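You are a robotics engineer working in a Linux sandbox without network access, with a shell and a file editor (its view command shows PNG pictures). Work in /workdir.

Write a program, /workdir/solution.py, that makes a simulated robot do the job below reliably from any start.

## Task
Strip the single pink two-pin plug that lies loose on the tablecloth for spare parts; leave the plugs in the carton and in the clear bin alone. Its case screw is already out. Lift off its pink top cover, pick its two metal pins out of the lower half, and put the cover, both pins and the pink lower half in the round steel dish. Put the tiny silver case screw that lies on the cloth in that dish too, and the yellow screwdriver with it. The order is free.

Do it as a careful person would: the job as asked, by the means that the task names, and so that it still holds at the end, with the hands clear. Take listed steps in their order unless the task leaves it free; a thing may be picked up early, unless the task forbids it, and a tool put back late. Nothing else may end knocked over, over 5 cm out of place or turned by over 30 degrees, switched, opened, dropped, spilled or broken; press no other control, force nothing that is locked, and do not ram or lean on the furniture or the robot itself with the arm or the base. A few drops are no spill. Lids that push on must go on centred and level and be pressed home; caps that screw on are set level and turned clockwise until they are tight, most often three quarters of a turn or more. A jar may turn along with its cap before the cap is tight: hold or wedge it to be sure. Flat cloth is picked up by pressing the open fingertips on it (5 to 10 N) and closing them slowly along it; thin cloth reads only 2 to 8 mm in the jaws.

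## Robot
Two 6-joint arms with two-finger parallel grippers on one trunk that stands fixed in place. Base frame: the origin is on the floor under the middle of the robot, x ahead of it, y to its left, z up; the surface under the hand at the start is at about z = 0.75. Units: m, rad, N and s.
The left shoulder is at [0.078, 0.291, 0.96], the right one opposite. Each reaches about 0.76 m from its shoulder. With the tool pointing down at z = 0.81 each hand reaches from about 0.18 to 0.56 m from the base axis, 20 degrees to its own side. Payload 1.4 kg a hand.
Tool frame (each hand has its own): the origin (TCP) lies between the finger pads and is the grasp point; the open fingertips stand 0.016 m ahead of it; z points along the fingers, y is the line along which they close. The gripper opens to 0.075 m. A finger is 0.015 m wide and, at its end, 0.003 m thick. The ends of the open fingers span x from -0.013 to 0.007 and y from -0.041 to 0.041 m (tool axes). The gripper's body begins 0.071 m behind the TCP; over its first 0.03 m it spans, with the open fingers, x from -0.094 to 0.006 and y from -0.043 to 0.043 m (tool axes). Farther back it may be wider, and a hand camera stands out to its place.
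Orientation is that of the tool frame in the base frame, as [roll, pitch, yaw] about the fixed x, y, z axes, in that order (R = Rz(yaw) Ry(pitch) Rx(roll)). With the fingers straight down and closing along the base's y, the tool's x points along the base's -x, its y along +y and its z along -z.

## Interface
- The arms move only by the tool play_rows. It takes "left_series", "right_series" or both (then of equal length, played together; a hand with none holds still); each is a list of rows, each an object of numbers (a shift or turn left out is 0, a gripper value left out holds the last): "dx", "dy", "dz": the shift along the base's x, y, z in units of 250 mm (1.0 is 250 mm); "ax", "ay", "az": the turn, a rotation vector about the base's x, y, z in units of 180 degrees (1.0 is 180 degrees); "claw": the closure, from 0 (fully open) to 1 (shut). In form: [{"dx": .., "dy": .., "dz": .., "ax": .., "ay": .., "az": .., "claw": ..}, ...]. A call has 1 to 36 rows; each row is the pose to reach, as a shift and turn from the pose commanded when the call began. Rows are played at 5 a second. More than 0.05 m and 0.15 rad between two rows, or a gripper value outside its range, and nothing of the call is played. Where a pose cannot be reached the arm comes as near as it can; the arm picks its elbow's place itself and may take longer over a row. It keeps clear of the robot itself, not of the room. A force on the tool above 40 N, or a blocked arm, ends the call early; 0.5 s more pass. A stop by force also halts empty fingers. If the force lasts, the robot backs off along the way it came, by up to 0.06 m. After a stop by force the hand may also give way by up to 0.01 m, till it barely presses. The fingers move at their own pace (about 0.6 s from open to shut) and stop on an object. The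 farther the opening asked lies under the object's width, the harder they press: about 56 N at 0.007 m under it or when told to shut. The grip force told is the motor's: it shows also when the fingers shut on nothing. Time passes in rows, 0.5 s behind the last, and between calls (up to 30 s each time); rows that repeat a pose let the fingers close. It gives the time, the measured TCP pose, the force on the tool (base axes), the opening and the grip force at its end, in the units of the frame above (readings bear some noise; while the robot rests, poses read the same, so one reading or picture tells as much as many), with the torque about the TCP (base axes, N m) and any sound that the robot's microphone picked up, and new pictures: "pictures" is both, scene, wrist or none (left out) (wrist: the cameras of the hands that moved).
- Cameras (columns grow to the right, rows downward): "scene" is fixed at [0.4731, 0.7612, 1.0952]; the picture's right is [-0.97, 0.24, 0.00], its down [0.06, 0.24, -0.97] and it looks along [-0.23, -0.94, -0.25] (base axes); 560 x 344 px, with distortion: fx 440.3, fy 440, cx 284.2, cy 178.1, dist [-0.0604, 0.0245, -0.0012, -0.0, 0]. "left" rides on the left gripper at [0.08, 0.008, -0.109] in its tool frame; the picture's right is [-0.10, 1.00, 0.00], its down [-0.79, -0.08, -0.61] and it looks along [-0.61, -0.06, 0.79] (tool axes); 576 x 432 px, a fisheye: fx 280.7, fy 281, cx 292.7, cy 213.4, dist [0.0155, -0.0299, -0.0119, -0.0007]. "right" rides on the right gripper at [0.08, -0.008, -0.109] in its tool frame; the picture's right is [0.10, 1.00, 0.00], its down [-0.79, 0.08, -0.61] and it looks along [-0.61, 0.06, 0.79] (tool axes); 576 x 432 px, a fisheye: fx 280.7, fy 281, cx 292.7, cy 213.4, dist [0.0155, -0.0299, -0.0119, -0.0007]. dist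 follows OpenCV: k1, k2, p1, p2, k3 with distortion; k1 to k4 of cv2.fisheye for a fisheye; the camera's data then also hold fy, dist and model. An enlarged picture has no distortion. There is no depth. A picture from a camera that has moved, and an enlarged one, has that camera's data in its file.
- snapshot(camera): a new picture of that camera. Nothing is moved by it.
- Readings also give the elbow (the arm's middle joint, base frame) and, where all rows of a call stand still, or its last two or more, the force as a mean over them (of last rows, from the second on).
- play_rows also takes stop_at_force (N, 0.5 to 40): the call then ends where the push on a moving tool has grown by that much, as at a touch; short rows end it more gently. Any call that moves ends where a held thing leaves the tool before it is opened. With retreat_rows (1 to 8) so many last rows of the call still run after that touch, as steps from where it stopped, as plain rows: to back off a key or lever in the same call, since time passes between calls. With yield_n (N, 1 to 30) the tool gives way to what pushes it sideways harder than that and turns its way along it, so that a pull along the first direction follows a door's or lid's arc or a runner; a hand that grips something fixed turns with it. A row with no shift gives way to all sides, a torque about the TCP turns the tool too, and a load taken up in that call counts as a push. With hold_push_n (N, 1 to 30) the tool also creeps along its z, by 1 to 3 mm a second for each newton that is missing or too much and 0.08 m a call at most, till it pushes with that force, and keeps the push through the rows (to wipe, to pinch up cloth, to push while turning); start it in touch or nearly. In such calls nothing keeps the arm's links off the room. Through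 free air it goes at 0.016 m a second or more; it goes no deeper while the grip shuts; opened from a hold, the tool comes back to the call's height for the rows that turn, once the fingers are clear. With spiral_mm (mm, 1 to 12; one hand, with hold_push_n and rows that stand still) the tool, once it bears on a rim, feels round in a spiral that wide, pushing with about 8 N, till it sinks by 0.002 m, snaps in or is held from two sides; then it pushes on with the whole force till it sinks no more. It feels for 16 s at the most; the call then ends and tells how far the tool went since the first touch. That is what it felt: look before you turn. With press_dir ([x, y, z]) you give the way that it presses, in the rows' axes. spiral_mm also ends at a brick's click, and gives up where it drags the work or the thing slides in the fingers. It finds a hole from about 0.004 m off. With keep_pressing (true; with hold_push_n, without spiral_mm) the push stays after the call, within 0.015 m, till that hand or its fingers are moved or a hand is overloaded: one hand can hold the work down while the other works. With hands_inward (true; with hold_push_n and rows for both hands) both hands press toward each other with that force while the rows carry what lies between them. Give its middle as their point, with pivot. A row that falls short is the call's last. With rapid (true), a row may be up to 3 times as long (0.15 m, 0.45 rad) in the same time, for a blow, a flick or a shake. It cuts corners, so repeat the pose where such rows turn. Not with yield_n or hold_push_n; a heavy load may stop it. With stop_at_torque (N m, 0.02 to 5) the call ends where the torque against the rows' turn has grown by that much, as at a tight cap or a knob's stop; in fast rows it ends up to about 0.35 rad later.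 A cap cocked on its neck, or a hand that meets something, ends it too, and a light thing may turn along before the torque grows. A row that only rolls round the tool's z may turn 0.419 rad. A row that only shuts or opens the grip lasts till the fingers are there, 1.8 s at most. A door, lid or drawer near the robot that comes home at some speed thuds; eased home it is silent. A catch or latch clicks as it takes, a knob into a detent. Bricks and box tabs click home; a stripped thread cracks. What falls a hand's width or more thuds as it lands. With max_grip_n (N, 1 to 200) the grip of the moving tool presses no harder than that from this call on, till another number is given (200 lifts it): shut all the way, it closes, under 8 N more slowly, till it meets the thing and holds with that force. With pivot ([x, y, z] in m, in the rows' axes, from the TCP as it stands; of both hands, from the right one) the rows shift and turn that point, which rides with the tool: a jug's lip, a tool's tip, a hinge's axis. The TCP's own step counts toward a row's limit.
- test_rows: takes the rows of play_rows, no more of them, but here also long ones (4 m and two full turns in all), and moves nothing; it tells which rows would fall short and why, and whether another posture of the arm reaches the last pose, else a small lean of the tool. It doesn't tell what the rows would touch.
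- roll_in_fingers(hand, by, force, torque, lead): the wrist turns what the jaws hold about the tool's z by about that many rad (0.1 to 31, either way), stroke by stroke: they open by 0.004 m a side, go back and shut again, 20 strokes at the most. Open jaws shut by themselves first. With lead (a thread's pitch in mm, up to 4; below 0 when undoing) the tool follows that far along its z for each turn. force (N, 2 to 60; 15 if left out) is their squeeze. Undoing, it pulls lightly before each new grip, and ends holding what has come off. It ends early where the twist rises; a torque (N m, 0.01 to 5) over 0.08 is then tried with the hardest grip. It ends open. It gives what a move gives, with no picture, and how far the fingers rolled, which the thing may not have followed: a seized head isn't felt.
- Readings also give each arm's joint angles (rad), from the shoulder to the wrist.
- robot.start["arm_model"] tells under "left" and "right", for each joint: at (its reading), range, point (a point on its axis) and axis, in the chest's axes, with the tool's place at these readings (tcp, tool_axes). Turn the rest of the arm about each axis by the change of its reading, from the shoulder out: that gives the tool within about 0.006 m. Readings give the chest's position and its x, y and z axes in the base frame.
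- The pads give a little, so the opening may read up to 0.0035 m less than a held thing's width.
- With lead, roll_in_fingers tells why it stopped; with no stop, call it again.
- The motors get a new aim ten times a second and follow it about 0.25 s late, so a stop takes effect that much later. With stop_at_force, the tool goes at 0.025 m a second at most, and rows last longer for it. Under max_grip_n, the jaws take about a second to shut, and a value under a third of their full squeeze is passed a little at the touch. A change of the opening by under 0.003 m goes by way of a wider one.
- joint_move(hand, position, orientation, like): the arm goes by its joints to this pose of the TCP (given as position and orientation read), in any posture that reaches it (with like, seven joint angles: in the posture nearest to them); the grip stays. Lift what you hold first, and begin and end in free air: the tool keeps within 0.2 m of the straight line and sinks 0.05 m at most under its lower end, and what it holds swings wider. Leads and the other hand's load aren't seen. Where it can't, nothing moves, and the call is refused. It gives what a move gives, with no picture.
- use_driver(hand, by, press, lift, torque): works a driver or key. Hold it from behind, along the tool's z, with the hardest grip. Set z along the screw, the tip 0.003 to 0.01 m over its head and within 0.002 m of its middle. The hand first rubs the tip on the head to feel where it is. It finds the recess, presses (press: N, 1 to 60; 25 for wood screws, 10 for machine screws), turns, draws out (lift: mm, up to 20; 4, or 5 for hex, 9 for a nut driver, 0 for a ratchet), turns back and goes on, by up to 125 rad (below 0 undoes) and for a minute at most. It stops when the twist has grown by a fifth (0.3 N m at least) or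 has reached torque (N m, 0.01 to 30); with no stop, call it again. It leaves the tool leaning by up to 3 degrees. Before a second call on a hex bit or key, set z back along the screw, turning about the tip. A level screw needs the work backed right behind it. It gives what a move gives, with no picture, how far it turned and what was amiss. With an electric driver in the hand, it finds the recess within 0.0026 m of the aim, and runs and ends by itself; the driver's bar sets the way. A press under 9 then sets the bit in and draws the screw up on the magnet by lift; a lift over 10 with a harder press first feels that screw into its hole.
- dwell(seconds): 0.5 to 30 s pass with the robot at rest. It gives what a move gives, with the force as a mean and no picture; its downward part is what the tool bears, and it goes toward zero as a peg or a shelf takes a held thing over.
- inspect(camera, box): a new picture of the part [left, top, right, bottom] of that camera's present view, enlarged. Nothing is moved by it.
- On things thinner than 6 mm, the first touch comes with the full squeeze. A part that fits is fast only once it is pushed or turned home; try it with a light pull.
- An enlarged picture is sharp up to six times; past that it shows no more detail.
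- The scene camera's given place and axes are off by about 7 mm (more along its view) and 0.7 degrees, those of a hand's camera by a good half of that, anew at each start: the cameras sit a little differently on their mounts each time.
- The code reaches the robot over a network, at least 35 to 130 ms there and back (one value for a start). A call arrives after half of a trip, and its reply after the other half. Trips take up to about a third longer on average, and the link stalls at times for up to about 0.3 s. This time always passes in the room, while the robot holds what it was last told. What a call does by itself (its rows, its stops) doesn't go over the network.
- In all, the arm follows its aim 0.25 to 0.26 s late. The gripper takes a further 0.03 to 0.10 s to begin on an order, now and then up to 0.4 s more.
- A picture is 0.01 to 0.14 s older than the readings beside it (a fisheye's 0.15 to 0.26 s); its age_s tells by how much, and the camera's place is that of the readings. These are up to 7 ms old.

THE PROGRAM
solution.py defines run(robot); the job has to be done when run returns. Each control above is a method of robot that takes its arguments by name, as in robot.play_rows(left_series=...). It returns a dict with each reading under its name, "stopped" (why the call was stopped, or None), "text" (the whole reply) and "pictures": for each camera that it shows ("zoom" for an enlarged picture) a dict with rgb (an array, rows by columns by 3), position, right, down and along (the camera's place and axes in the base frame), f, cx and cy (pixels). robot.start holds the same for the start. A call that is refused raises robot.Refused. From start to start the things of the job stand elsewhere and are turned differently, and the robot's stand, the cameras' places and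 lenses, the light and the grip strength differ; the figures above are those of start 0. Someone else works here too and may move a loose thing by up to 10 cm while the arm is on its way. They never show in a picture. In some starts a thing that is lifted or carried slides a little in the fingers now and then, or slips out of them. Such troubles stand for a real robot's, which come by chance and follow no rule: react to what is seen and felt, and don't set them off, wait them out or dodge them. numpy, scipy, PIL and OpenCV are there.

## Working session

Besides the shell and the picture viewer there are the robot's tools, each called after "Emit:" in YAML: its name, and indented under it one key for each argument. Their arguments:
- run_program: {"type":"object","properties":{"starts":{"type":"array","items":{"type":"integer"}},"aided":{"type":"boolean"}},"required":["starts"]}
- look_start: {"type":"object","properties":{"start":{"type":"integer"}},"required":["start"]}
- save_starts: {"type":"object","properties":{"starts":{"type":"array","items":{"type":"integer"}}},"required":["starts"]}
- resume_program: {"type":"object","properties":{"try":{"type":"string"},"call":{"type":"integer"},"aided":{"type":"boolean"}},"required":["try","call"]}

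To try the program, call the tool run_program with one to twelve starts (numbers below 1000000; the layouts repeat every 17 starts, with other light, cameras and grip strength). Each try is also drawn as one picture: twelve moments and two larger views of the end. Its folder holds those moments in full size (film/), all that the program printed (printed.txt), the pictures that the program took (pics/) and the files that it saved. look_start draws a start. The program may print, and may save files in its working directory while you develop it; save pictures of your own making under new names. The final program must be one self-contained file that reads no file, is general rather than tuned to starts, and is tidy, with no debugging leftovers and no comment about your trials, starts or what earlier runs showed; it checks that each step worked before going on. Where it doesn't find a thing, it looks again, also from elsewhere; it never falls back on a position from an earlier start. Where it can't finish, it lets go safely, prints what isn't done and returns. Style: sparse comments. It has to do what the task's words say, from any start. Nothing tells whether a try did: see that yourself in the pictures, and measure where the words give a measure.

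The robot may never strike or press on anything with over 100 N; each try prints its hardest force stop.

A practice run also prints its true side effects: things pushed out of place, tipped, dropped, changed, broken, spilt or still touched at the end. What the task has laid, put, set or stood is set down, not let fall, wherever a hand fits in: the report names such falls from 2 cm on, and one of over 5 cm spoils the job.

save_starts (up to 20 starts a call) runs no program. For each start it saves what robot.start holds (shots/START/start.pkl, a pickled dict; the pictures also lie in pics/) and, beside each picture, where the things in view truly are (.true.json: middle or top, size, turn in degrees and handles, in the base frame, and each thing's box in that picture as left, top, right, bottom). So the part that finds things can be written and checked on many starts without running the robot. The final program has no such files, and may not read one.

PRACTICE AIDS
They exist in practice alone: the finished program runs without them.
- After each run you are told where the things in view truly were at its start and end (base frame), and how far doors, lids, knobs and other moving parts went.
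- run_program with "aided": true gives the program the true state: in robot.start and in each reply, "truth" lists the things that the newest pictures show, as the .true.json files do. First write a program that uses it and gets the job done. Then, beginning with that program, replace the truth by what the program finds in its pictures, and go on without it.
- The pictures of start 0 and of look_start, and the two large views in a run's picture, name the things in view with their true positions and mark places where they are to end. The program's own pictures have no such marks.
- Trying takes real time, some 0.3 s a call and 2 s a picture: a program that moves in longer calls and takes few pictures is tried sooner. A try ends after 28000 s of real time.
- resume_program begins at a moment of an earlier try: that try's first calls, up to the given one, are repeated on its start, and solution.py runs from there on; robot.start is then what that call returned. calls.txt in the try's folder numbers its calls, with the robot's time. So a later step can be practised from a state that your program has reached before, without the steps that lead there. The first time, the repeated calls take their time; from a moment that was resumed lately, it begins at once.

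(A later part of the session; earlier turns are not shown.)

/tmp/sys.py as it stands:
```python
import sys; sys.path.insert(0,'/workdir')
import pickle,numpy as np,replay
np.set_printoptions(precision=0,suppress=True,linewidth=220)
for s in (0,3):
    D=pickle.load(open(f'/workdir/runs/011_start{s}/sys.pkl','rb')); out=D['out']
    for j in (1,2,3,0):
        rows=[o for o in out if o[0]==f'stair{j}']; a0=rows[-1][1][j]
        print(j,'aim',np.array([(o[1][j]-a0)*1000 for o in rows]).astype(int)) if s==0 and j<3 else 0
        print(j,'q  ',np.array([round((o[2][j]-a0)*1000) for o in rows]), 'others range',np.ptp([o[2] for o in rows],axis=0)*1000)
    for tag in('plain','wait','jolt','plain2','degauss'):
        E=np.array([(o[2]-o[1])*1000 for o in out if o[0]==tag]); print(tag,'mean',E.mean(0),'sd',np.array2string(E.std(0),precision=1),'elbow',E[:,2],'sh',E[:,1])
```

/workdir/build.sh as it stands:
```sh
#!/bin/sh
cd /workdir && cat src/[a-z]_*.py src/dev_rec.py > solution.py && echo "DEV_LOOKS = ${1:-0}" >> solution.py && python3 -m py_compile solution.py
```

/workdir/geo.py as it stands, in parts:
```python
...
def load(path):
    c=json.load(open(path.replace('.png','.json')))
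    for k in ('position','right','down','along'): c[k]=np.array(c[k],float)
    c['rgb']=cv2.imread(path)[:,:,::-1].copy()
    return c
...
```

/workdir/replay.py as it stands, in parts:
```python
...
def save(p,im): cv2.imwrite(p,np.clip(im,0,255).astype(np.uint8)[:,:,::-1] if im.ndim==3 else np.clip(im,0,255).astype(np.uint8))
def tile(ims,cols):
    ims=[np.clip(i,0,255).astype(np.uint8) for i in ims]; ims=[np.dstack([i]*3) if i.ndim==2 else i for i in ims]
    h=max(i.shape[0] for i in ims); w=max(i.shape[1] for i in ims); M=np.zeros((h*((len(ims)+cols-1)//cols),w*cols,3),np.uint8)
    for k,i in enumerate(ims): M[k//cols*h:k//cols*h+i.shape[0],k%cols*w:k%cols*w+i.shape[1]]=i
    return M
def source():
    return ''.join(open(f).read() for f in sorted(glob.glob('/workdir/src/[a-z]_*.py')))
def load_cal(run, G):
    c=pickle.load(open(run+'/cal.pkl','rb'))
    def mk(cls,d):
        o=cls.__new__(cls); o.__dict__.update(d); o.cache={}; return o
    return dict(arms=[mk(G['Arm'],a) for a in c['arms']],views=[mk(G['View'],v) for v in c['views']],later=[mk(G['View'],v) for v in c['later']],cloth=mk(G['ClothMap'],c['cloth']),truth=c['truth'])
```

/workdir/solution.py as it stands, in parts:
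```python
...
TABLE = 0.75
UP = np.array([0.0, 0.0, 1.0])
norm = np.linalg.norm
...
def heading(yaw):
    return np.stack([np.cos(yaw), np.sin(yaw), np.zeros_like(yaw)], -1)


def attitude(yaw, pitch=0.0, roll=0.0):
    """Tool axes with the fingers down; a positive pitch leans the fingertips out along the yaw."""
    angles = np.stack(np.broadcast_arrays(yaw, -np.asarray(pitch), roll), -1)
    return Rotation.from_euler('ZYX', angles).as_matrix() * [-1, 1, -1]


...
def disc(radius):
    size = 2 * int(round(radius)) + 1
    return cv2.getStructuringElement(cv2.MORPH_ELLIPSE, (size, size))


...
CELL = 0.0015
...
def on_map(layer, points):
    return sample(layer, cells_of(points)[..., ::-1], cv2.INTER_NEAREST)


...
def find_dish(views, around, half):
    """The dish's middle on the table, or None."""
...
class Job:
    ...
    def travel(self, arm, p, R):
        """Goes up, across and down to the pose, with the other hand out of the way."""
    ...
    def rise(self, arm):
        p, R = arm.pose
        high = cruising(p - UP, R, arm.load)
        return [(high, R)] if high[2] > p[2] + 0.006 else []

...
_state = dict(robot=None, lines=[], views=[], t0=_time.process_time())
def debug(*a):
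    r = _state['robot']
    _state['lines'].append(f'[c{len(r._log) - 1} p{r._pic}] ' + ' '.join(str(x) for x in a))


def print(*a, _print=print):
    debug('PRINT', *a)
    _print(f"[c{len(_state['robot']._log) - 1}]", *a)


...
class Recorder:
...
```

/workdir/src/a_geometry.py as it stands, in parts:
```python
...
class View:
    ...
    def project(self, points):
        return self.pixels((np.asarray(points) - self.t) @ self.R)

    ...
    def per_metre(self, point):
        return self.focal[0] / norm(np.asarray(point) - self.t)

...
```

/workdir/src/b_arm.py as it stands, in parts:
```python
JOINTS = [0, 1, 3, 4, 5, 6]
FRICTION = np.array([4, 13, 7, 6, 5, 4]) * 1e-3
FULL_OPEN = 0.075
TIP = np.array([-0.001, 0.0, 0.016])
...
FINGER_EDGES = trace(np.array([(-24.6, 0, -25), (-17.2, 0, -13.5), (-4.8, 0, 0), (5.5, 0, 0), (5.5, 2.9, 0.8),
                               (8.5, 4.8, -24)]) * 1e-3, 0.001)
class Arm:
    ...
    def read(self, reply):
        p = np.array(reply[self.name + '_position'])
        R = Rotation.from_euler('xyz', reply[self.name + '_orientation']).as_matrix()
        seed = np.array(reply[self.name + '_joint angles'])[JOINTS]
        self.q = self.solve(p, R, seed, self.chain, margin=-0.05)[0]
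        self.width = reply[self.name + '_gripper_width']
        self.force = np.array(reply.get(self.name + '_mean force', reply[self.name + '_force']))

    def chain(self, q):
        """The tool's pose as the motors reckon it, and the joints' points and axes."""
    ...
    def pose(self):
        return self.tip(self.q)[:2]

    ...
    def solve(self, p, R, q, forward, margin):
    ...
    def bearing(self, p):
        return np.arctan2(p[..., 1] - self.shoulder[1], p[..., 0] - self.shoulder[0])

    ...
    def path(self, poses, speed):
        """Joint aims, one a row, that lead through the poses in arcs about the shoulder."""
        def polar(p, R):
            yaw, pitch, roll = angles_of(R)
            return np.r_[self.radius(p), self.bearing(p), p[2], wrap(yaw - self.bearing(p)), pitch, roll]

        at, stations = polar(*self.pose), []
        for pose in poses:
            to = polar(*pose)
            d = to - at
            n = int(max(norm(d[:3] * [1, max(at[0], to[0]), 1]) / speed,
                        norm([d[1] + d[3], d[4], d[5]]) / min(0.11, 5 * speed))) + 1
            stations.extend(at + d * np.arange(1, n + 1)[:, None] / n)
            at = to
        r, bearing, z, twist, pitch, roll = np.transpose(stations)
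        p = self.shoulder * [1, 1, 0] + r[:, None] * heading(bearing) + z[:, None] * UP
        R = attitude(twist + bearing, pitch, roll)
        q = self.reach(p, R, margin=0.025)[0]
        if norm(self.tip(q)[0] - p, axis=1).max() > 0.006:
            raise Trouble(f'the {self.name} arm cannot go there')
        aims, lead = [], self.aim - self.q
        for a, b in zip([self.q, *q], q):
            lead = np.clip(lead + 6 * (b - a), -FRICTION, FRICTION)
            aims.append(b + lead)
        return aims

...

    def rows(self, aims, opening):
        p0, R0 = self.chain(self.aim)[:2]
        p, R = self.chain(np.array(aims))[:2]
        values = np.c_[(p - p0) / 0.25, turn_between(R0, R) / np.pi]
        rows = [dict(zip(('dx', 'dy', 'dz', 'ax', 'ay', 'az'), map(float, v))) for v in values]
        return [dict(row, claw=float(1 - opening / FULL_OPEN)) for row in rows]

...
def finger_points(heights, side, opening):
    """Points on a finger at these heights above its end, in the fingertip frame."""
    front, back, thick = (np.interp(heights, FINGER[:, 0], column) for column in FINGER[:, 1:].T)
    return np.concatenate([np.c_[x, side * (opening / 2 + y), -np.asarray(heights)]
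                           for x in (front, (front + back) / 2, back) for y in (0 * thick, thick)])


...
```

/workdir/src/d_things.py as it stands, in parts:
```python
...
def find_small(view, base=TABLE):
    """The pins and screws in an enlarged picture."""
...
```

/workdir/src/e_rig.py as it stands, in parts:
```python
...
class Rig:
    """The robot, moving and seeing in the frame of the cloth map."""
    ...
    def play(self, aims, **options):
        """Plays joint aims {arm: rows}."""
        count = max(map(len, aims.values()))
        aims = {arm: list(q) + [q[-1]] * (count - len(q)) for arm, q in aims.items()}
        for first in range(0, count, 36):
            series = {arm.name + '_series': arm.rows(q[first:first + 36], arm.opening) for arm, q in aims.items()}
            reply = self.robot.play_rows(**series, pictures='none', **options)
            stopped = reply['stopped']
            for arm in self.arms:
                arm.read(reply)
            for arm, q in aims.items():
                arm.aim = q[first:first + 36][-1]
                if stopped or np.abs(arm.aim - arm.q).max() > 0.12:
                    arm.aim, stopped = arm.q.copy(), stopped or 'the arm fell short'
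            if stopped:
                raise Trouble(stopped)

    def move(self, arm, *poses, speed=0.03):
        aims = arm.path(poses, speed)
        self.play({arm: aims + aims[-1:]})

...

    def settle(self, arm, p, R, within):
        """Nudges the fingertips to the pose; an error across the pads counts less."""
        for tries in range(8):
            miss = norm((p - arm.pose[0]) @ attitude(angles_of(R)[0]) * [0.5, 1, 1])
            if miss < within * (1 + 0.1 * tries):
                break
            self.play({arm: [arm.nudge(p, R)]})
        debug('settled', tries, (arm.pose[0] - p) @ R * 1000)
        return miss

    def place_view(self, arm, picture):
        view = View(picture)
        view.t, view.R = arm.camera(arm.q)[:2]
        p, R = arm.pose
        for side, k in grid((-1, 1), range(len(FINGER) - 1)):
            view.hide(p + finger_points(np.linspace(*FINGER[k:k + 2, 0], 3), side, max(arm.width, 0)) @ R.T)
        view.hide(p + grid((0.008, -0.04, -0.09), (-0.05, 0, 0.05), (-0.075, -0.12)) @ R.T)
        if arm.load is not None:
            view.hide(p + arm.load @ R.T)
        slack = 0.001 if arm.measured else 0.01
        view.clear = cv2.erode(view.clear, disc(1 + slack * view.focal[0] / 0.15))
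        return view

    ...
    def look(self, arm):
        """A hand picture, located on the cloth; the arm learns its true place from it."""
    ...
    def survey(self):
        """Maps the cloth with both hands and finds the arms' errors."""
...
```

View /tmp/pv.png

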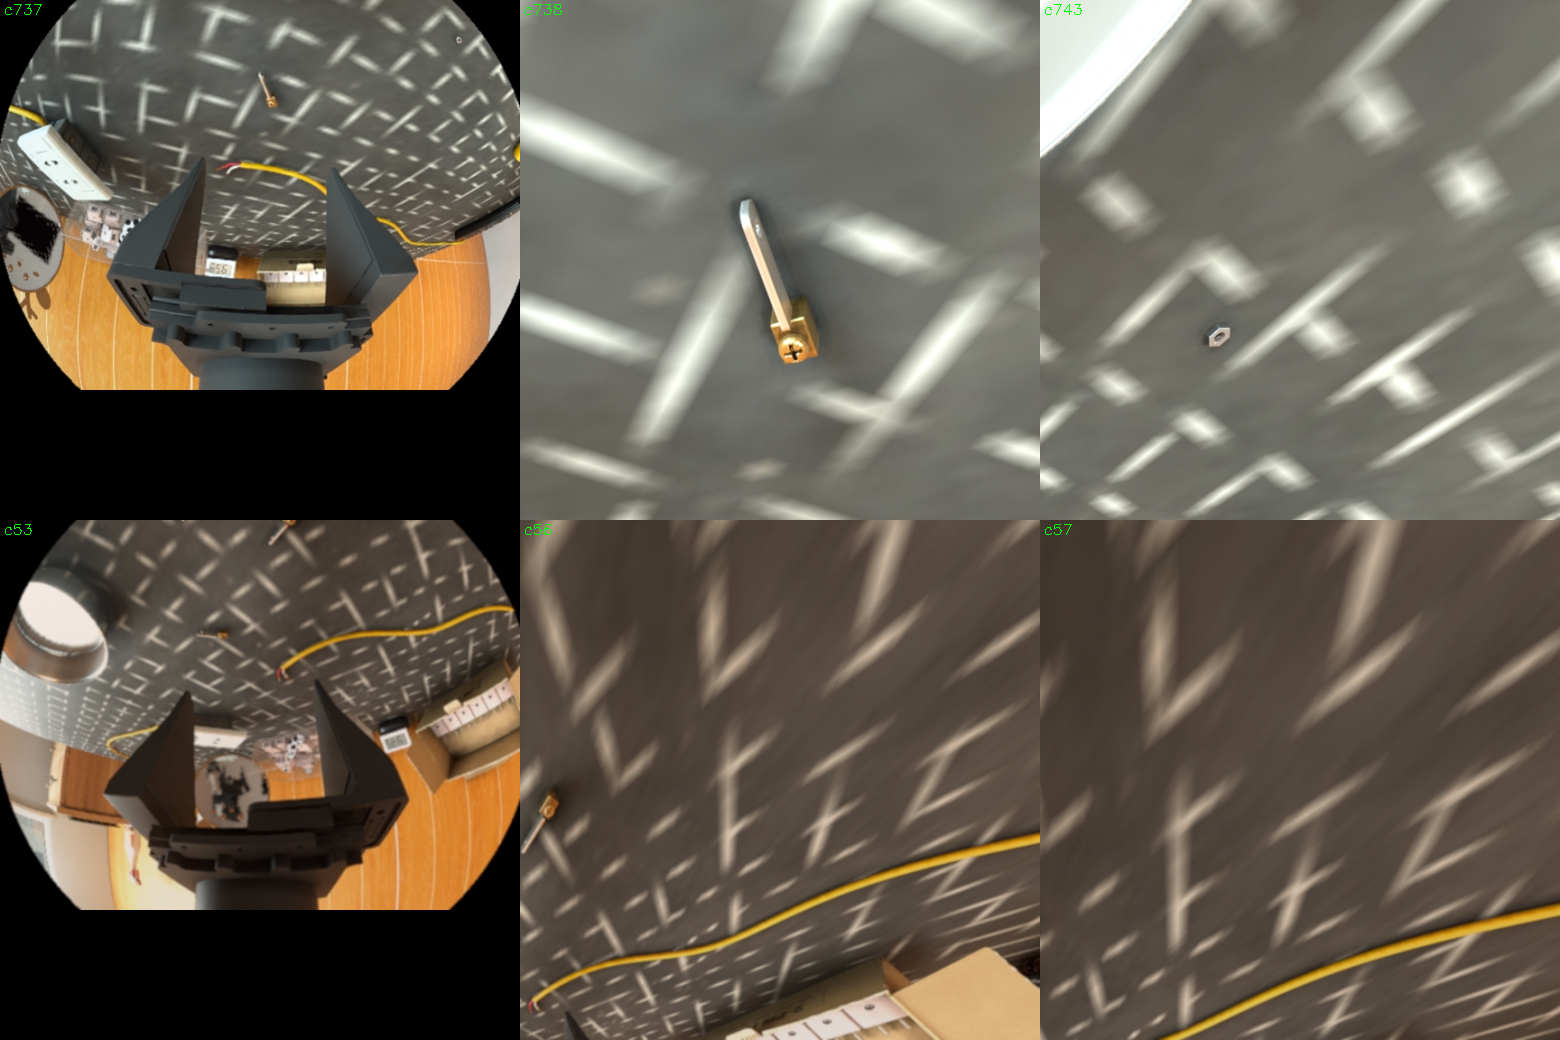

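```bash
cd /workdir && python3 - <<'EOF'
import re
s=open('src/b_arm.py').read()
a=s.index("        aims, lead = [], self.aim - self.q"); b=s.index("    def rows(self")
s=s[:a]+'''        return list(q)

    def lead(self):
        """How far the commanded place lies from where the tool has got to."""
        return self.chain(self.aim)[0] - self.chain(self.q)[0]

    def shifted_aim(self, shift):
        p, R = self.chain(self.aim)[:2]
        return self.solve(p + shift, R, self.aim, self.chain, margin=0.005)[0]

'''+s[b:]
s=s.replace("FRICTION = np.array([4, 13, 7, 6, 5, 4]) * 1e-3\n","")
open('src/b_arm.py','w').write(s)
s=open('src/e_rig.py').read()
s=s.replace("if stopped or np.abs(arm.aim - arm.q).max() > 0.12:","if stopped or norm(arm.lead()) > 0.03:")
s=s.replace("self.play({arm: aims + aims[-1:]})","self.play({arm: aims + aims[-1:] * 2})")
a=s.index("    def settle("); b=s.index("    def place_view")
s=s[:a]+'''    def settle(self, arm, p, within):
        """Creeps to the place, or till the fingers bear on something, and takes the strain off the sticky joints."""
        for tries in range(30):
            error = p - arm.pose[0]
            if norm(error * [0.6, 0.6, 1]) < within * (1 + 0.02 * tries) or norm(arm.lead()) > 0.013:
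                break
            self.play({arm: [arm.shifted_aim(np.clip(0.6 * error, -0.004, 0.004))] * 2})
            debug('  step', (arm.pose[0] - p) * 1000, arm.lead() * 1000, arm.force[2])
        self.play({arm: [arm.q] * 2})
        debug('settled', tries, (arm.pose[0] - p) * 1000)

'''+s[b:]
open('src/e_rig.py','w').write(s)
EOF
cat > exp_touch.py <<'EOF'
def run(robot):
    robot = _state['robot'] = Recorder(robot)
    job=Job(robot); rig=job.rig; res=[]
    try:
        rig.survey()
        job.dish = find_dish(rig.views[:8], np.array([0.4, -0.12]), 0.34)
        T=np.array([t['centre'] for _,_,r in robot._log for t in r.get('truth') or [] if 'centre' in t and t['centre'][2]>0.7])
        free=cv2.erode(rig.bare,disc(0.03/CELL))
        for arm in rig.arms:
            for rad,pitch in((0.40,0.0),(0.52,0.4)):
                C=arm.shoulder*[1,1,0]+TABLE*UP+rad*heading(np.arange(-1.0,1.0,0.03))
                C=C[(on_map(free,C)>0)&(norm((C[:,None]-T)[...,:2],axis=2).min(1)>0.075)&(norm(C-job.dish,axis=1)>0.15)&(C[:,0]>0.27)]
                if not len(C): continue
                c=C[np.argmin(np.abs(C[:,1]-0.1*arm.side))]; R=attitude(arm.bearing(c),pitch)
                arm.opening=0.02
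                job.travel(arm,c,R); rig.look(arm)
                rig.move(arm,(c+0.018*UP,R),speed=0.012); rig.look(arm)
                rig.settle(arm,c+0.009*UP,0.001); rig.look(arm)
                z=[]
                for k in range(12):
                    rig.play({arm:[arm.shifted_aim(-0.002*UP)]*2})
                    z.append((round(arm.pose[0][2]*1000-750,1),round(arm.force[2])))
                    if arm.lead()[2]<-0.014: break
                rig.play({arm:[arm.q]*2}); z0=arm.pose[0][2]*1000-750
                rig.look(arm); p,Rt=arm.pose
                low=(p+np.r_[finger_points([0.0],1,0.02),finger_points([0.0],-1,0.02)]@Rt.T)[:,2].min()*1000-750
                debug('TOUCH',arm.name,pitch,'before look',round(z0,1),'after',round(p[2]*1000-750,1),'lowest',round(low,1),z)
                rig.move(arm,*job.rise(arm),speed=0.015)
    except Exception:
        print(_tb.format_exc()[-500:])
    open('debug.txt', 'w').write('\n'.join(_state['lines']) + '\n')
EOF
./build.sh && cat exp_touch.py >> solution.py; python3 - <<'EOF'
import json,glob
print(json.load(open(glob.glob('/workdir/shots/3/pics/*left.true.json')[0])).__repr__()[:600])
EOF
```

```text
{'time_s': 0.0, 'things': [{'name': 'plug cover', 'centre': [0.429, 0.0, 0.762], 'size': [0.028, 0.043, 0.008], 'yaw': -90.0, 'tilt': 0, 'foot_top_z': [0.758, 0.766], 'box': [194, 168, 214, 193]}, {'name': 'parts dish', 'top': [0.381, -0.166, 0.764], 'size': [0.094, 0.094], 'yaw': -165.0}, {'name': 'plug pin', 'centre': [0.501, -0.044, 0.754], 'size': [0.006, 0.029, 0.009], 'yaw': -148.0, 'tilt': 7, 'foot_top_z': [0.747, 0.76]}, {'name': 'plug pin', 'centre': [0.473, 0.115, 0.754], 'size': [0.006, 0.029, 0.009], 'yaw': 21.0, 'tilt': 7, 'foot_top_z': [0.747, 0.76], 'box': [281, 193, 299, 203]},
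```

Emit:
run_program:
  starts: [0,2,5,8,13]
  aided: true

```text
start 0: the program ran to its end; ended at 167 s after 124 calls; force stops 0; side effects: none; picture: runs/013_start0/film.png
truly, at the start (base frame, m): plug cover middle [0.449, 0.014, 0.762], turned -90.0 degrees; parts dish top [0.418, -0.151, 0.764], turned -167.0 degrees; plug pin middle [0.564, -0.075, 0.754], turned 134.0 degrees; plug pin middle [0.52, 0.038, 0.754], turned -160.0 degrees; upper-row plug middle [0.449, 0.014, 0.754], turned -90.0 degrees; yellow screwdriver middle [0.398, 0.188, 0.759], turned -155.0 degrees; steel parts dish middle [0.418, -0.151, 0.771], turned -167.0 degrees; remote control middle [0.579, 0.42, 0.761], turned -92.0 degrees
truly, at the end (base frame, m): plug cover middle [0.449, 0.014, 0.762], turned -90.0 degrees; parts dish top [0.418, -0.151, 0.764], turned -167.0 degrees; plug pin middle [0.564, -0.075, 0.754], turned 134.0 degrees; plug pin middle [0.52, 0.038, 0.754], turned -160.0 degrees; upper-row plug middle [0.449, 0.014, 0.754], turned -90.0 degrees; yellow screwdriver middle [0.398, 0.188, 0.759], turned -155.0 degrees; socket box middle [0.7, -0.242, 0.769], turned -62.0 degrees; terminal screw middle [0.571, -0.068, 0.758], turned to 0.0 degrees (shut 720.0, open 0.0); steel parts dish middle [0.418, -0.151, 0.771], turned -167.0 degrees; red wire root middle [0.66, -0.065, 0.753], turned to -0.0 degrees (shut -90.0, open 90.0); white wire root middle [0.665, -0.063, 0.753], turned to 0.0 degrees (shut -90.0, open 90.0); stripped lead end middle [0.657, -0.054, 0.753], turned -75.0 degrees; terminal screw middle [0.516, 0.047, 0.758], turned to 0.0 degrees (shut 720.0, open 0.0); handled pink plug middle [0.884, -0.239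, 0.762], turned -95.0 degrees; handled pink plug middle [0.881, -0.115, 0.762], turned -34.0 degrees; remote control middle [0.579, 0.42, 0.761], turned -92.0 degrees
truly, parts that move: terminal screw turns from 720 (shut) to 0 (open) degrees: 0 at the start, 0 to 0 on the way, 0 at the end; red wire root turns from -90 (shut) to 90 (open) degrees: -0 at the start, -0 to -0 on the way, -0 at the end; white wire root turns from -90 (shut) to 90 (open) degrees: 0 at the start, 0 to 0 on the way, 0 at the end; wide carton flap turns from 0 (shut) to 120 (open) degrees: 214 at the start, 214 to 214 on the way, 214 at the end; previous channel key slides from 0 (shut) to 1 (open) mm: -0 at the start, -0 to -0 on the way, -0 at the end; volume down key slides from 0 (shut) to 1 (open) mm: -0 at the start, -0 to -0 on the way, -0 at the end; volume up key slides from 0 (shut) to 1 (open) mm: -0 at the start, -0 to -0 on the way, -0 at the end; carton lock tab turns from 0 (shut) to 120 (open) degrees: 165 at the start, 165 to 165 on the way, 165 at the end

start 2: the program ran to its end; ended at 165 s after 124 calls; force stops 0; side effects: none; picture: runs/013_start2/film.png
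truly, at the start (base frame, m): plug cover middle [0.449, 0.122, 0.762], turned -90.0 degrees; parts dish top [0.411, -0.203, 0.764], turned -69.0 degrees; upper-row plug middle [0.449, 0.122, 0.754], turned -90.0 degrees; yellow screwdriver middle [0.358, 0.403, 0.759], turned 179.0 degrees; steel parts dish middle [0.411, -0.203, 0.771], turned -69.0 degrees
truly, at the end (base frame, m): plug cover middle [0.449, 0.122, 0.762], turned -90.0 degrees; parts dish top [0.411, -0.203, 0.764], turned -69.0 degrees; plug pin middle [0.504, 0.159, 0.754], turned 91.0 degrees; plug pin middle [0.539, -0.003, 0.754], turned 131.0 degrees; upper-row plug middle [0.449, 0.122, 0.754], turned -90.0 degrees; yellow screwdriver middle [0.358, 0.403, 0.759], turned 179.0 degrees; terminal screw middle [0.546, 0.003, 0.758], turned to 0.0 degrees (shut 720.0, open 0.0); socket box middle [0.7, -0.142, 0.769], turned -62.0 degrees; steel parts dish middle [0.411, -0.203, 0.771], turned -69.0 degrees; terminal screw middle [0.514, 0.159, 0.758], turned to 0.0 degrees (shut 720.0, open 0.0); handled pink plug middle [0.885, -0.107, 0.762], turned -97.0 degrees; handled pink plug middle [0.883, -0.065, 0.772], turned -93.0 degrees; handled pink plug middle [0.884, -0.139, 0.762], turned -95.0 degrees; handled pink plug middle [0.881, -0.015, 0.762], turned -34.0 degrees; handled pink plug middle [0.902, -0.113, 0.783], turned 173.0 degrees; handled pink plug middle [0.904, -0.038, 0.762], turned 161.0 degrees
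truly, parts that move: terminal screw turns from 720 (shut) to 0 (open) degrees: 0 at the start, 0 to 0 on the way, 0 at the end; carton lock tab turns from 0 (shut) to 120 (open) degrees: 165 at the start, 165 to 165 on the way, 165 at the end; previous channel key slides from 0 (shut) to 1 (open) mm: -0 at the start, -0 to -0 on the way, -0 at the end; next channel key slides from 0 (shut) to 1 (open) mm: -0 at the start, -0 to -0 on the way, -0 at the end; volume down key slides from 0 (shut) to 1 (open) mm: -0 at the start, -0 to -0 on the way, -0 at the end; wide carton flap turns from 0 (shut) to 120 (open) degrees: 214 at the start, 214 to 214 on the way, 214 at the end; terminal screw turns from 720 (shut) to 0 (open) degrees: 0 at the start, 0 to 0 on the way, 0 at the end; terminal screw turns from 720 (shut) to 0 (open) degrees: 0 at the start, 0 to 0 on the way, 0 at the end

start 5: the program ran to its end; ended at 164 s after 123 calls; force stops 0; side effects: none; picture: runs/013_start5/film.png
truly, at the start (base frame, m): plug cover middle [0.449, 0.032, 0.762], turned -90.0 degrees; parts dish top [0.508, -0.102, 0.764], turned 102.0 degrees; plug pin middle [0.558, 0.122, 0.754], turned 29.0 degrees; plug pin middle [0.428, 0.089, 0.754], turned 57.0 degrees; upper-row plug middle [0.449, 0.032, 0.754], turned -90.0 degrees; yellow screwdriver middle [0.361, 0.229, 0.759], turned 49.0 degrees; steel parts dish middle [0.508, -0.102, 0.771], turned 102.0 degrees
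truly, at the end (base frame, m): plug cover middle [0.449, 0.032, 0.762], turned -90.0 degrees; parts dish top [0.508, -0.102, 0.764], turned 102.0 degrees; plug pin middle [0.558, 0.122, 0.754], turned 29.0 degrees; plug pin middle [0.428, 0.089, 0.754], turned 57.0 degrees; upper-row plug middle [0.449, 0.032, 0.754], turned -90.0 degrees; case screw middle [0.495, 0.056, 0.757], turned -94.0 degrees; yellow screwdriver middle [0.361, 0.229, 0.759], turned 49.0 degrees; socket box middle [0.7, -0.192, 0.769], turned -62.0 degrees; steel parts dish middle [0.508, -0.102, 0.771], turned 102.0 degrees; stripped lead end middle [0.657, -0.004, 0.753], turned -75.0 degrees; handled pink plug middle [0.884, -0.189, 0.762], turned -95.0 degrees; socket box lead middle [0.762, -0.489, 0.773]; handled pink plug middle [0.885, -0.157, 0.762], turned -97.0 degrees; handled pink plug middle [0.883, -0.115, 0.772], turned -93.0 degrees; handled pink plug middle [0.902, -0.163, 0.783], turned 173.0 degrees; table mirror middle [0.895, -0.333, 0.871], turned -136.0 degrees
truly, parts that move: terminal screw turns from 720 (shut) to 0 (open) degrees: 0 at the start, 0 to 0 on the way, 0 at the end; wide carton flap turns from 0 (shut) to 120 (open) degrees: 214 at the start, 214 to 214 on the way, 214 at the end; carton lock tab turns from 0 (shut) to 120 (open) degrees: 165 at the start, 165 to 165 on the way, 165 at the end; previous channel key slides from 0 (shut) to 1 (open) mm: -0 at the start, -0 to -0 on the way, -0 at the end; volume down key slides from 0 (shut) to 1 (open) mm: -0 at the start, -0 to -0 on the way, -0 at the end; volume up key slides from 0 (shut) to 1 (open) mm: -0 at the start, -0 to -0 on the way, -0 at the end; next channel key slides from 0 (shut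) to 1 (open) mm: -0 at the start, -0 to -0 on the way, -0 at the end; terminal screw turns from 720 (shut) to 0 (open) degrees: 0 at the start, 0 to 0 on the way, 0 at the end

start 8: the program ran to its end; ended at 144 s after 100 calls; force stops 0; side effects: none; picture: runs/013_start8/film.png
truly, at the start (base frame, m): plug cover middle [0.355, 0.285, 0.762], turned -45.0 degrees; parts dish top [0.434, 0.028, 0.764], turned 148.0 degrees; plug pin middle [0.427, 0.27, 0.754], turned -98.0 degrees; plug pin middle [0.245, 0.299, 0.754], turned 38.0 degrees; upper-row plug middle [0.355, 0.285, 0.754], turned -45.0 degrees; yellow screwdriver middle [0.365, 0.476, 0.759], turned 69.0 degrees; steel parts dish middle [0.434, 0.028, 0.771], turned 148.0 degrees; previous channel key middle [0.159, 0.736, 0.772], slid to -0.0 (shut 0.0, open 0.001); next channel key middle [0.169, 0.745, 0.772], slid to -0.0 (shut 0.0, open 0.001); remote control middle [0.147, 0.742, 0.761], turned -46.0 degrees; volume down key middle [0.141, 0.755, 0.772], slid to -0.0 (shut 0.0, open 0.001); wide carton flap middle [0.424, 0.78, 0.841], turned to 214.0 degrees (shut 0.0, open 120.0); volume up key middle [0.151, 0.764, 0.772], slid to -0.0 (shut 0.0, open 0.001); carton lock tab middle [0.532, 0.703, 0.803], turned to 165.0 degrees (shut 0.0, open 120.0); remote power key middle [0.199, 0.804, 0.772], slid to -0.0 (shut 0.0, open 0.001); new pink plug middle [0.467, 0.78, 0.803], turned -13.0 degrees
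truly, at the end (base frame, m): plug cover middle [0.355, 0.285, 0.762], turned -45.0 degrees; parts dish top [0.434, 0.028, 0.764], turned 148.0 degrees; plug pin middle [0.427, 0.27, 0.754], turned -98.0 degrees; upper-row plug middle [0.355, 0.285, 0.754], turned -45.0 degrees; yellow screwdriver middle [0.365, 0.476, 0.759], turned 69.0 degrees; steel parts dish middle [0.434, 0.028, 0.771], turned 148.0 degrees; terminal screw middle [0.417, 0.272, 0.758], turned to 0.0 degrees (shut 720.0, open 0.0); stripped lead end middle [0.538, 0.462, 0.753], turned -30.0 degrees
truly, parts that move: previous channel key slides from 0 (shut) to 1 (open) mm: -0 at the start, -0 to -0 on the way, -0 at the end; next channel key slides from 0 (shut) to 1 (open) mm: -0 at the start, -0 to -0 on the way, -0 at the end; volume down key slides from 0 (shut) to 1 (open) mm: -0 at the start, -0 to -0 on the way, -0 at the end; wide carton flap turns from 0 (shut) to 120 (open) degrees: 214 at the start, 214 to 214 on the way, 214 at the end; volume up key slides from 0 (shut) to 1 (open) mm: -0 at the start, -0 to -0 on the way, -0 at the end; carton lock tab turns from 0 (shut) to 120 (open) degrees: 165 at the start, 165 to 165 on the way, 165 at the end; remote power key slides from 0 (shut) to 1 (open) mm: -0 at the start, -0 to -0 on the way, -0 at the end; red wire root turns from -90 (shut) to 90 (open) degrees: -0 at the start, -0 to -0 on the way, -0 at the end

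start 13: the program ran to its end; ended at 165 s after 125 calls; force stops 0; side effects: none; picture: runs/013_start13/film.png
truly, at the start (base frame, m): plug cover middle [0.417, 0.0, 0.762], turned -90.0 degrees; parts dish top [0.425, -0.127, 0.764], turned 96.0 degrees; plug pin middle [0.327, 0.084, 0.754], turned 112.0 degrees; plug pin middle [0.314, -0.036, 0.754], turned 161.0 degrees; upper-row plug middle [0.417, 0.0, 0.754], turned -90.0 degrees; yellow screwdriver middle [0.462, 0.105, 0.759], turned 145.0 degrees; steel parts dish middle [0.425, -0.127, 0.771], turned 96.0 degrees
truly, at the end (base frame, m): plug cover middle [0.417, 0.0, 0.762], turned -90.0 degrees; parts dish top [0.425, -0.127, 0.764], turned 96.0 degrees; upper-row plug middle [0.417, 0.0, 0.754], turned -90.0 degrees; yellow screwdriver middle [0.462, 0.105, 0.759], turned 145.0 degrees; steel parts dish middle [0.425, -0.127, 0.771], turned 96.0 degrees; socket box middle [0.75, -0.192, 0.769], turned -62.0 degrees; stripped lead end middle [0.707, -0.004, 0.753], turned -75.0 degrees; handled pink plug middle [0.933, -0.115, 0.772], turned -93.0 degrees; handled pink plug middle [0.931, -0.065, 0.762], turned -34.0 degrees; socket box lead middle [0.812, -0.489, 0.773]; table mirror middle [0.945, -0.333, 0.871], turned -136.0 degrees; clear bin middle [0.971, -0.111, 0.785], turned -90.0 degrees; remote control middle [0.629, 0.47, 0.761], turned -92.0 degrees
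truly, parts that move: volume down key slides from 0 (shut) to 1 (open) mm: -0 at the start, -0 to -0 on the way, -0 at the end; terminal screw turns from 720 (shut) to 0 (open) degrees: 0 at the start, 0 to 0 on the way, 0 at the end; terminal screw turns from 720 (shut) to 0 (open) degrees: 0 at the start, 0 to 0 on the way, 0 at the end; carton lock tab turns from 0 (shut) to 120 (open) degrees: 165 at the start, 165 to 165 on the way, 165 at the end; wide carton flap turns from 0 (shut) to 120 (open) degrees: 214 at the start, 214 to 214 on the way, 214 at the end; previous channel key slides from 0 (shut) to 1 (open) mm: -0 at the start, -0 to -0 on the way, -0 at the end; next channel key slides from 0 (shut) to 1 (open) mm: -0 at the start, -0 to -0 on the way, -0 at the end; volume up key slides from 0 (shut) to 1 (open) mm: -0 at the start, -0 to -0 on the way, -0 at the end
```

```bash
cd /workdir && for d in runs/013_*; do echo $d; grep -h "fingers\|TOUCH\|PRINT" $d/debug.txt | cut -c1-230; done; grep -h "step\|settled\|look" runs/013_start2/debug.txt | head -40
```

```text
runs/013_start0
[c2 p3] fingers left 0.51 [-7.8   2.6   3.75 -5.  ]
[c4 p5] fingers right 0.62 [ 1.12  -1.224  2.64  -4.2  ]
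[c47 p21] TOUCH left 0.0 before look 1.7 after 1.5 lowest 1.3 [(9.8, 1), (9.5, 1), (7.5, 1), (6.8, 1), (4.7, 2), (2.8, 1), (1.2, 2), (1.2, 3), (1.0, 3), (0.9, 5), (0.7, 5), (0.7, 5)]
[c71 p25] TOUCH left 0.4 before look 4.2 after 4.1 lowest 1.8 [(8.9, 2), (9.2, 1), (8.0, 2), (6.0, 2), (5.8, 2), (4.3, 2), (3.6, 3), (3.5, 3), (3.3, 5), (3.3, 5)]
[c98 p29] TOUCH right 0.0 before look 1.3 after 1.1 lowest 1.0 [(9.1, 1), (8.8, 0), (8.1, 2), (6.2, 1), (4.9, 1), (2.5, 1), (1.1, 2), (1.0, 4), (1.0, 4), (0.9, 5), (0.8, 6), (0.7, 7)]
[c123 p33] TOUCH right 0.4 before look 3.9 after 3.6 lowest 1.3 [(9.4, 1), (9.5, 1), (9.8, 1), (8.0, 2), (5.6, 1), (3.8, 1), (3.4, 3), (3.4, 3), (3.5, 4), (3.3, 4), (3.2, 6)]
runs/013_start13
[c2 p3] fingers left 0.58 [ 0.2  -0.36 -5.61 -1.8 ]
[c4 p5] fingers right 0.55 [-3.76  -2.896 -2.4   -2.7  ]
[c47 p21] TOUCH left 0.0 before look 1.3 after 1.4 lowest 1.2 [(9.1, 0), (9.1, 0), (8.5, 1), (6.5, 2), (4.9, 1), (3.5, 3), (1.2, 2), (1.1, 2), (1.1, 4), (1.0, 5), (0.9, 6), (0.9, 6)]
[c72 p25] TOUCH left 0.4 before look 3.2 after 3.7 lowest 1.5 [(8.3, 0), (8.2, 0), (8.8, 2), (7.6, 2), (5.3, 2), (3.6, 3), (3.5, 3), (3.4, 4), (3.3, 4), (3.1, 5)]
[c99 p29] TOUCH right 0.0 before look 1.8 after 1.8 lowest 1.7 [(10.0, 1), (9.6, 2), (8.9, 2), (7.4, 1), (4.0, 0), (2.8, 2), (1.4, 2), (1.2, 2), (1.1, 3), (0.9, 3), (0.8, 5), (0.4, 6)]
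[c124 p33] TOUCH right 0.4 before look 4.4 after 3.9 lowest 1.6 [(9.1, -1), (9.4, 1), (9.1, 2), (7.8, 2), (6.1, 1), (5.3, 2), (3.7, 2), (3.5, 3), (3.4, 4), (3.2, 5)]
runs/013_start2
[c2 p3] fingers left 0.57 [-5.096 -2.072 -3.99  -8.2  ]
[c4 p5] fingers right 0.54 [ 4.056  0.    -0.36   1.4  ]
[c47 p21] TOUCH left 0.0 before look 1.0 after 1.1 lowest 1.0 [(9.1, 1), (8.9, 1), (8.6, 2), (6.2, 2), (3.7, 1), (2.5, 1), (0.8, 3), (0.7, 3), (0.6, 6), (0.1, 6), (0.1, 5), (0.3, 6)]
[c71 p25] TOUCH left 0.4 before look 4.0 after 3.9 lowest 1.6 [(9.2, 1), (9.1, 1), (9.2, 2), (8.1, 2), (6.1, 1), (4.6, 1), (3.1, 2), (3.0, 3), (2.8, 5), (2.6, 6), (2.6, 5)]
[c98 p29] TOUCH right 0.0 before look 1.6 after 1.2 lowest 1.1 [(9.4, 1), (8.8, 1), (8.3, 2), (6.5, 2), (4.7, 1), (2.9, 2), (2.1, 2), (0.7, 3), (0.5, 3), (0.4, 4), (0.2, 5), (0.2, 7)]
[c123 p33] TOUCH right 0.4 before look 3.6 after 3.7 lowest 1.4 [(9.5, 0), (9.4, 1), (9.5, 2), (9.0, 2), (6.7, 2), (4.9, 1), (3.3, 1), (3.3, 2), (3.1, 4), (2.9, 5), (2.6, 6)]
runs/013_start5
[c2 p3] fingers left 0.61 [  0.     -0.744   0.54  -10.   ]
[c4 p5] fingers right 0.58 [-1.544 -0.88   3.54  -4.3  ]
[c47 p21] TOUCH left 0.0 before look 1.1 after 1.3 lowest 1.2 [(7.5, 0), (7.3, 1), (6.5, 1), (5.7, 2), (4.1, 1), (1.3, 2), (0.3, 4), (0.0, 4), (-0.1, 5), (-0.2, 5), (-0.4, 6)]
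[c72 p25] TOUCH left 0.4 before look 4.4 after 4.6 lowest 2.3 [(9.1, 0), (9.1, 1), (8.9, 1), (7.4, 2), (6.5, 2), (4.8, 1), (3.2, 2), (2.8, 3), (2.7, 4), (2.2, 4), (1.9, 6)]
[c99 p29] TOUCH right 0.0 before look 1.6 after 1.6 lowest 1.5 [(8.9, 0), (8.2, 1), (6.8, 3), (6.5, 1), (4.5, 2), (2.0, 2), (1.3, 2), (1.1, 3), (1.0, 4), (0.9, 4), (0.8, 6), (0.9, 8)]
[c122 p33] TOUCH right 0.4 before look 4.0 after 3.9 lowest 1.7 [(9.1, 1), (9.3, 2), (9.0, 1), (7.8, 3), (6.3, 2), (3.8, 1), (3.3, 3), (3.5, 4), (3.4, 4), (3.3, 5)]
runs/013_start8
[c2 p3] fingers left 0.62 [ 1.44  -3.056 -9.54  -2.8  ]
[c4 p5] fingers right 0.68 [-3.96  -1.168  5.64  -0.3  ]
[c47 p21] TOUCH left 0.0 before look 1.6 after 1.4 lowest 1.2 [(8.3, 0), (8.1, 1), (6.2, 1), (5.0, 1), (4.0, 2), (2.6, 1), (1.2, 2), (1.0, 3), (0.8, 5), (0.7, 5), (0.5, 6)]
[c72 p25] TOUCH left 0.4 before look 3.8 after 3.9 lowest 1.6 [(9.2, 1), (9.1, 1), (9.3, 2), (9.1, 1), (6.0, 0), (5.3, 2), (3.3, 1), (3.1, 3), (2.9, 4), (2.8, 4), (2.7, 6)]
[c99 p29] TOUCH right 0.4 before look 3.8 after 3.9 lowest 1.5 [(8.1, 2), (8.2, 1), (8.4, 1), (7.5, 2), (4.6, 2), (4.4, 2), (3.3, 3), (3.2, 3), (2.9, 4), (2.9, 5)]
[c25 p18] look left True [ 0.986  0.61  -0.308]
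[c27 p19] look left True [ 0.132  0.112 -0.198]
[c28 p19]   step [ 2.148  0.025 11.413] [-3.762  0.049 -6.64 ] 2.5
[c29 p19]   step [1.079 0.667 7.112] [-3.951 -0.566 -6.34 ] 1.7
[c30 p19]   step [-0.579 -0.179  3.592] [-2.899 -0.066 -6.84 ] 1.1
[c31 p19]   step [-0.59   0.266  0.204] [-2.556 -0.356 -5.595] 0.8
[c32 p19] settled 4 [-0.495  0.954  0.612]
[c33 p20] look left True [-0.457 -0.829 -0.265]
[c47 p21] look left True [-0.557 -0.475  0.15 ]
[c47 p21] TOUCH left 0.0 before look 1.0 after 1.1 lowest 1.0 [(9.1, 1), (8.9, 1), (8.6, 2), (6.2, 2), (3.7, 1), (2.5, 1), (0.8, 3), (0.7, 3), (0.6, 6), (0.1, 6), (0.1, 5), (0.3, 6)]
[c50 p22] look left True [ 0.134 -1.496  0.129]
[c52 p23] look left True [ 0.374  0.409 -0.141]
[c53 p23]   step [ 2.657 -1.135 12.986] [-3.524  2.184 -8.124] 1.4
[c54 p23]   step [-0.921  0.44   6.379] [-1.518  1.365 -5.524] 1.7
[c55 p23]   step [-0.156  0.233  4.073] [-1.666  1.301 -7.051] 1.0
[c56 p23]   step [-0.699  0.59  -0.04 ] [-1.078  0.864 -5.394] 1.5
[c57 p23] settled 4 [-0.895  0.207  0.46 ]
[c58 p24] look left True [-0.075  0.255 -0.14 ]
[c71 p25] look left True [-0.024  0.489 -0.109]
[c71 p25] TOUCH left 0.4 before look 4.0 after 3.9 lowest 1.6 [(9.2, 1), (9.1, 1), (9.2, 2), (8.1, 2), (6.1, 1), (4.6, 1), (3.1, 2), (3.0, 3), (2.8, 5), (2.6, 6), (2.6, 5)]
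[c75 p26] look right True [ 0.416 -1.656 -0.465]
[c77 p27] look right True [-0.209 -0.371  0.029]
[c78 p27]   step [ 1.909  0.336 10.947] [-3.079 -0.457 -5.999] 2.4
[c79 p27]   step [ 0.314 -0.22   6.67 ] [-2.625 -0.159 -5.698] 2.0
[c80 p27]   step [0.439 0.222 2.782] [-2.914 -0.527 -5.799] 2.3
[c81 p27]   step [ 0.455 -0.08   1.48 ] [-3.18  -0.362 -6.166] 2.0
[c82 p27]   step [0.261 0.107 0.78 ] [-3.254 -0.515 -6.353] 1.4
[c83 p27] settled 5 [ 0.641 -0.677  0.991]
[c84 p28] look right True [-0.315  0.64  -0.517]
[c98 p29] look right True [-0.213 -0.338 -0.355]
[c98 p29] TOUCH right 0.0 before look 1.6 after 1.2 lowest 1.1 [(9.4, 1), (8.8, 1), (8.3, 2), (6.5, 2), (4.7, 1), (2.9, 2), (2.1, 2), (0.7, 3), (0.5, 3), (0.4, 4), (0.2, 5), (0.2, 7)]
[c101 p30] look right True [-0.302  1.628  0.584]
[c103 p31] look right True [ 0.123  0.072 -0.013]
[c104 p31]   step [ 1.202  1.501 13.143] [-2.575 -2.694 -8.197] 0.9
[c105 p31]   step [ 0.177 -0.024  9.479] [-2.297 -2.095 -8.497] 2.7
[c106 p31]   step [-0.044 -0.091  4.197] [-2.203 -2.08  -7.197] 1.3
[c107 p31]   step [0.704 0.001 2.497] [-2.883 -2.129 -8.015] 1.7
[c108 p31]   step [-0.001 -0.117  0.807] [-2.608 -2.03  -7.811] 2.1
[c109 p31] settled 5 [-0.221  0.073  0.805]
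[c110 p32] look right True [ 0.194 -0.206 -0.329]
```

```bash
cd /workdir
cat t8.py | head -60; ls runs/006_start0 | head; grep -n "found\|small?" runs/007_start7/debug.txt | cut -c1-120 | head -30
```

```text
from replay import *
import time,sys
exec(source()); np.set_printoptions(precision=4, suppress=True, linewidth=200)
def debug(*a): print('     ',*a)
for r in (0,3,7,10):
    c=load_cal(f'runs/006_start{r}',globals())
    print('RUN',r,[(t['name'],t['centre'][:2],t['yaw']) for t in c['truth'] if t['name'] in ('steel parts dish','plug cover','yellow screwdriver')])
    if 'd' in sys.argv[1]:
        t=time.time(); print(find_dish(c['views'][:6],np.array([.4,-.1]),.35),time.time()-t)
    if 'w' in sys.argv[1]:
      al=lambda p: p[0]>0.2 and min(a.radius(p) for a in c['arms'])<0.66
      for k,v in enumerate(c['views']+[v for v in c['later'] if v.kind=='snapshot']):
        t=time.time(); F=find_plugs(v,al)+find_screwdrivers(v,al)
        pass
    if 's' in sys.argv[1]:
      for k,v in enumerate([v for v in c['later'] if v.kind=='inspect']):
        if k<2: continue
        F=find_small(v); print('  ',k,[(f.shape,*[float(round(x,4)) for x in f.p[:2]],round(np.degrees(wrap(f.yaw)))) for f in F])
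cal.pkl
calls.txt
film
film.png
log.pkl
pics
printed.txt
solution.py
16:[c27 p20] small? True [0.404 0.327 0.755] mm 30.9 7.6 brass 67
17:[c27 p20] found pin [0.403 0.337 0.75 ] -91
18:[c30 p23] small? True [0.151 0.228 0.755] mm 12.7 0.6 brass 0
19:[c30 p23] small? True [0.148 0.155 0.755] mm 12.7 1.0 brass 0
20:[c30 p23] small? True [0.147 0.138 0.755] mm 9.5 0.5 brass 0
21:[c30 p23] small? True [0.243 0.092 0.755] mm 16.1 7.2 brass 0
22:[c30 p23] small? False [ 0.252 -0.199  0.755] mm 6.3 1.4 brass 67
23:[c30 p23] found upright screw [0.244 0.097 0.75 ] 0
24:[c33 p26] small? False [0.482 0.374 0.755] mm 16.4 7.8 brass 2
25:[c33 p26] small? False [0.509 0.425 0.755] mm 38.5 3.0 brass 71
26:[c34 p27] small? False [0.482 0.374 0.755] mm 16.5 7.7 brass 2
28:[c41 p33] small? False [0.703 0.508 0.755] mm 15.5 13.1 brass 0
29:[c42 p34] small? False [0.404 0.322 0.755] mm 11.9 4.1 brass 0
30:[c42 p34] small? False [0.775 0.59  0.755] mm 22.5 7.3 brass 0
31:[c45 p37] small? False [0.498 0.366 0.755] mm 14.8 9.8 brass 225
32:[c45 p37] small? False [0.547 0.399 0.755] mm 34.5 5.4 brass 34
33:[c47 p39] small? False [0.494 0.368 0.755] mm 20.1 15.0 brass 225
34:[c47 p39] small? False [0.725 0.478 0.755] mm 28.7 7.6 brass 0
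35:[c47 p39] small? False [0.754 0.494 0.755] mm 21.3 5.1 brass 0
37:[c53 p44] small? True [0.179 0.388 0.755] mm 9.7 0.9 brass 0
38:[c54 p45] small? True [0.179 0.388 0.755] mm 9.4 0.9 brass 0
39:[c56 p47] small? False [0.142 0.212 0.755] mm 15.7 0.9 brass 0
41:[c61 p51] small? False [0.693 0.261 0.755] mm 18.7 6.3 brass 0
42:[c61 p51] small? False [0.709 0.305 0.755] mm 31.7 2.9 brass 0
43:[c61 p51] small? False [0.734 0.264 0.755] mm 40.4 14.7 brass 0
44:[c68 p58] small? False [0.739 0.173 0.755] mm 41.1 3.6 brass 68
45:[c75 p65] small? True [0.615 0.518 0.755] mm 10.5 7.6 brass 0
46:[c75 p65] small? False [0.646 0.628 0.755] mm 12.1 10.3 brass 0
47:[c75 p65] small? True [0.622 0.51  0.755] mm 10.1 7.5 brass 0
48:[c75 p65] small? False [0.668 0.656 0.755] mm 8.9 3.2 brass 0
```

```bash
cd /workdir && cat > /tmp/crops.py <<'EOF'
import sys; sys.path.insert(0,'/workdir')
from replay import *
exec(source())
def debug(*a): pass
ims=[]
for r in (0,3,7,10):
    c=load_cal(f'runs/006_start{r}',globals())
    for v in c['later']:
        if v.kind!='inspect': continue
        for f in find_small(v):
            if f.kind=='screw':
                u=v.project(f.p+0.007*UP); s=v.per_metre(f.p)*0.014
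                M=np.array([[s/100,0,u[0]-s],[0,s/100,u[1]-s]])
                im=cv2.warpAffine(v.rgb,M,(200,200),flags=cv2.WARP_INVERSE_MAP|cv2.INTER_CUBIC)
                d=v.t-f.p; cv2.putText(im,f'{r} {np.degrees(np.arccos(d[2]/norm(d))):.0f}deg {v.per_metre(f.p)/1000:.1f}',(2,12),0,0.45,(0,255,0)); ims.append(im)
save('/tmp/m1.png',tile(ims[:24],8))
EOF
python3 /tmp/crops.py; python3 pv.py 007_start7 4 400 26-27 30 33-34 42 45
```

```text
[26, 27, 30, 33, 34, 42, 45]
```

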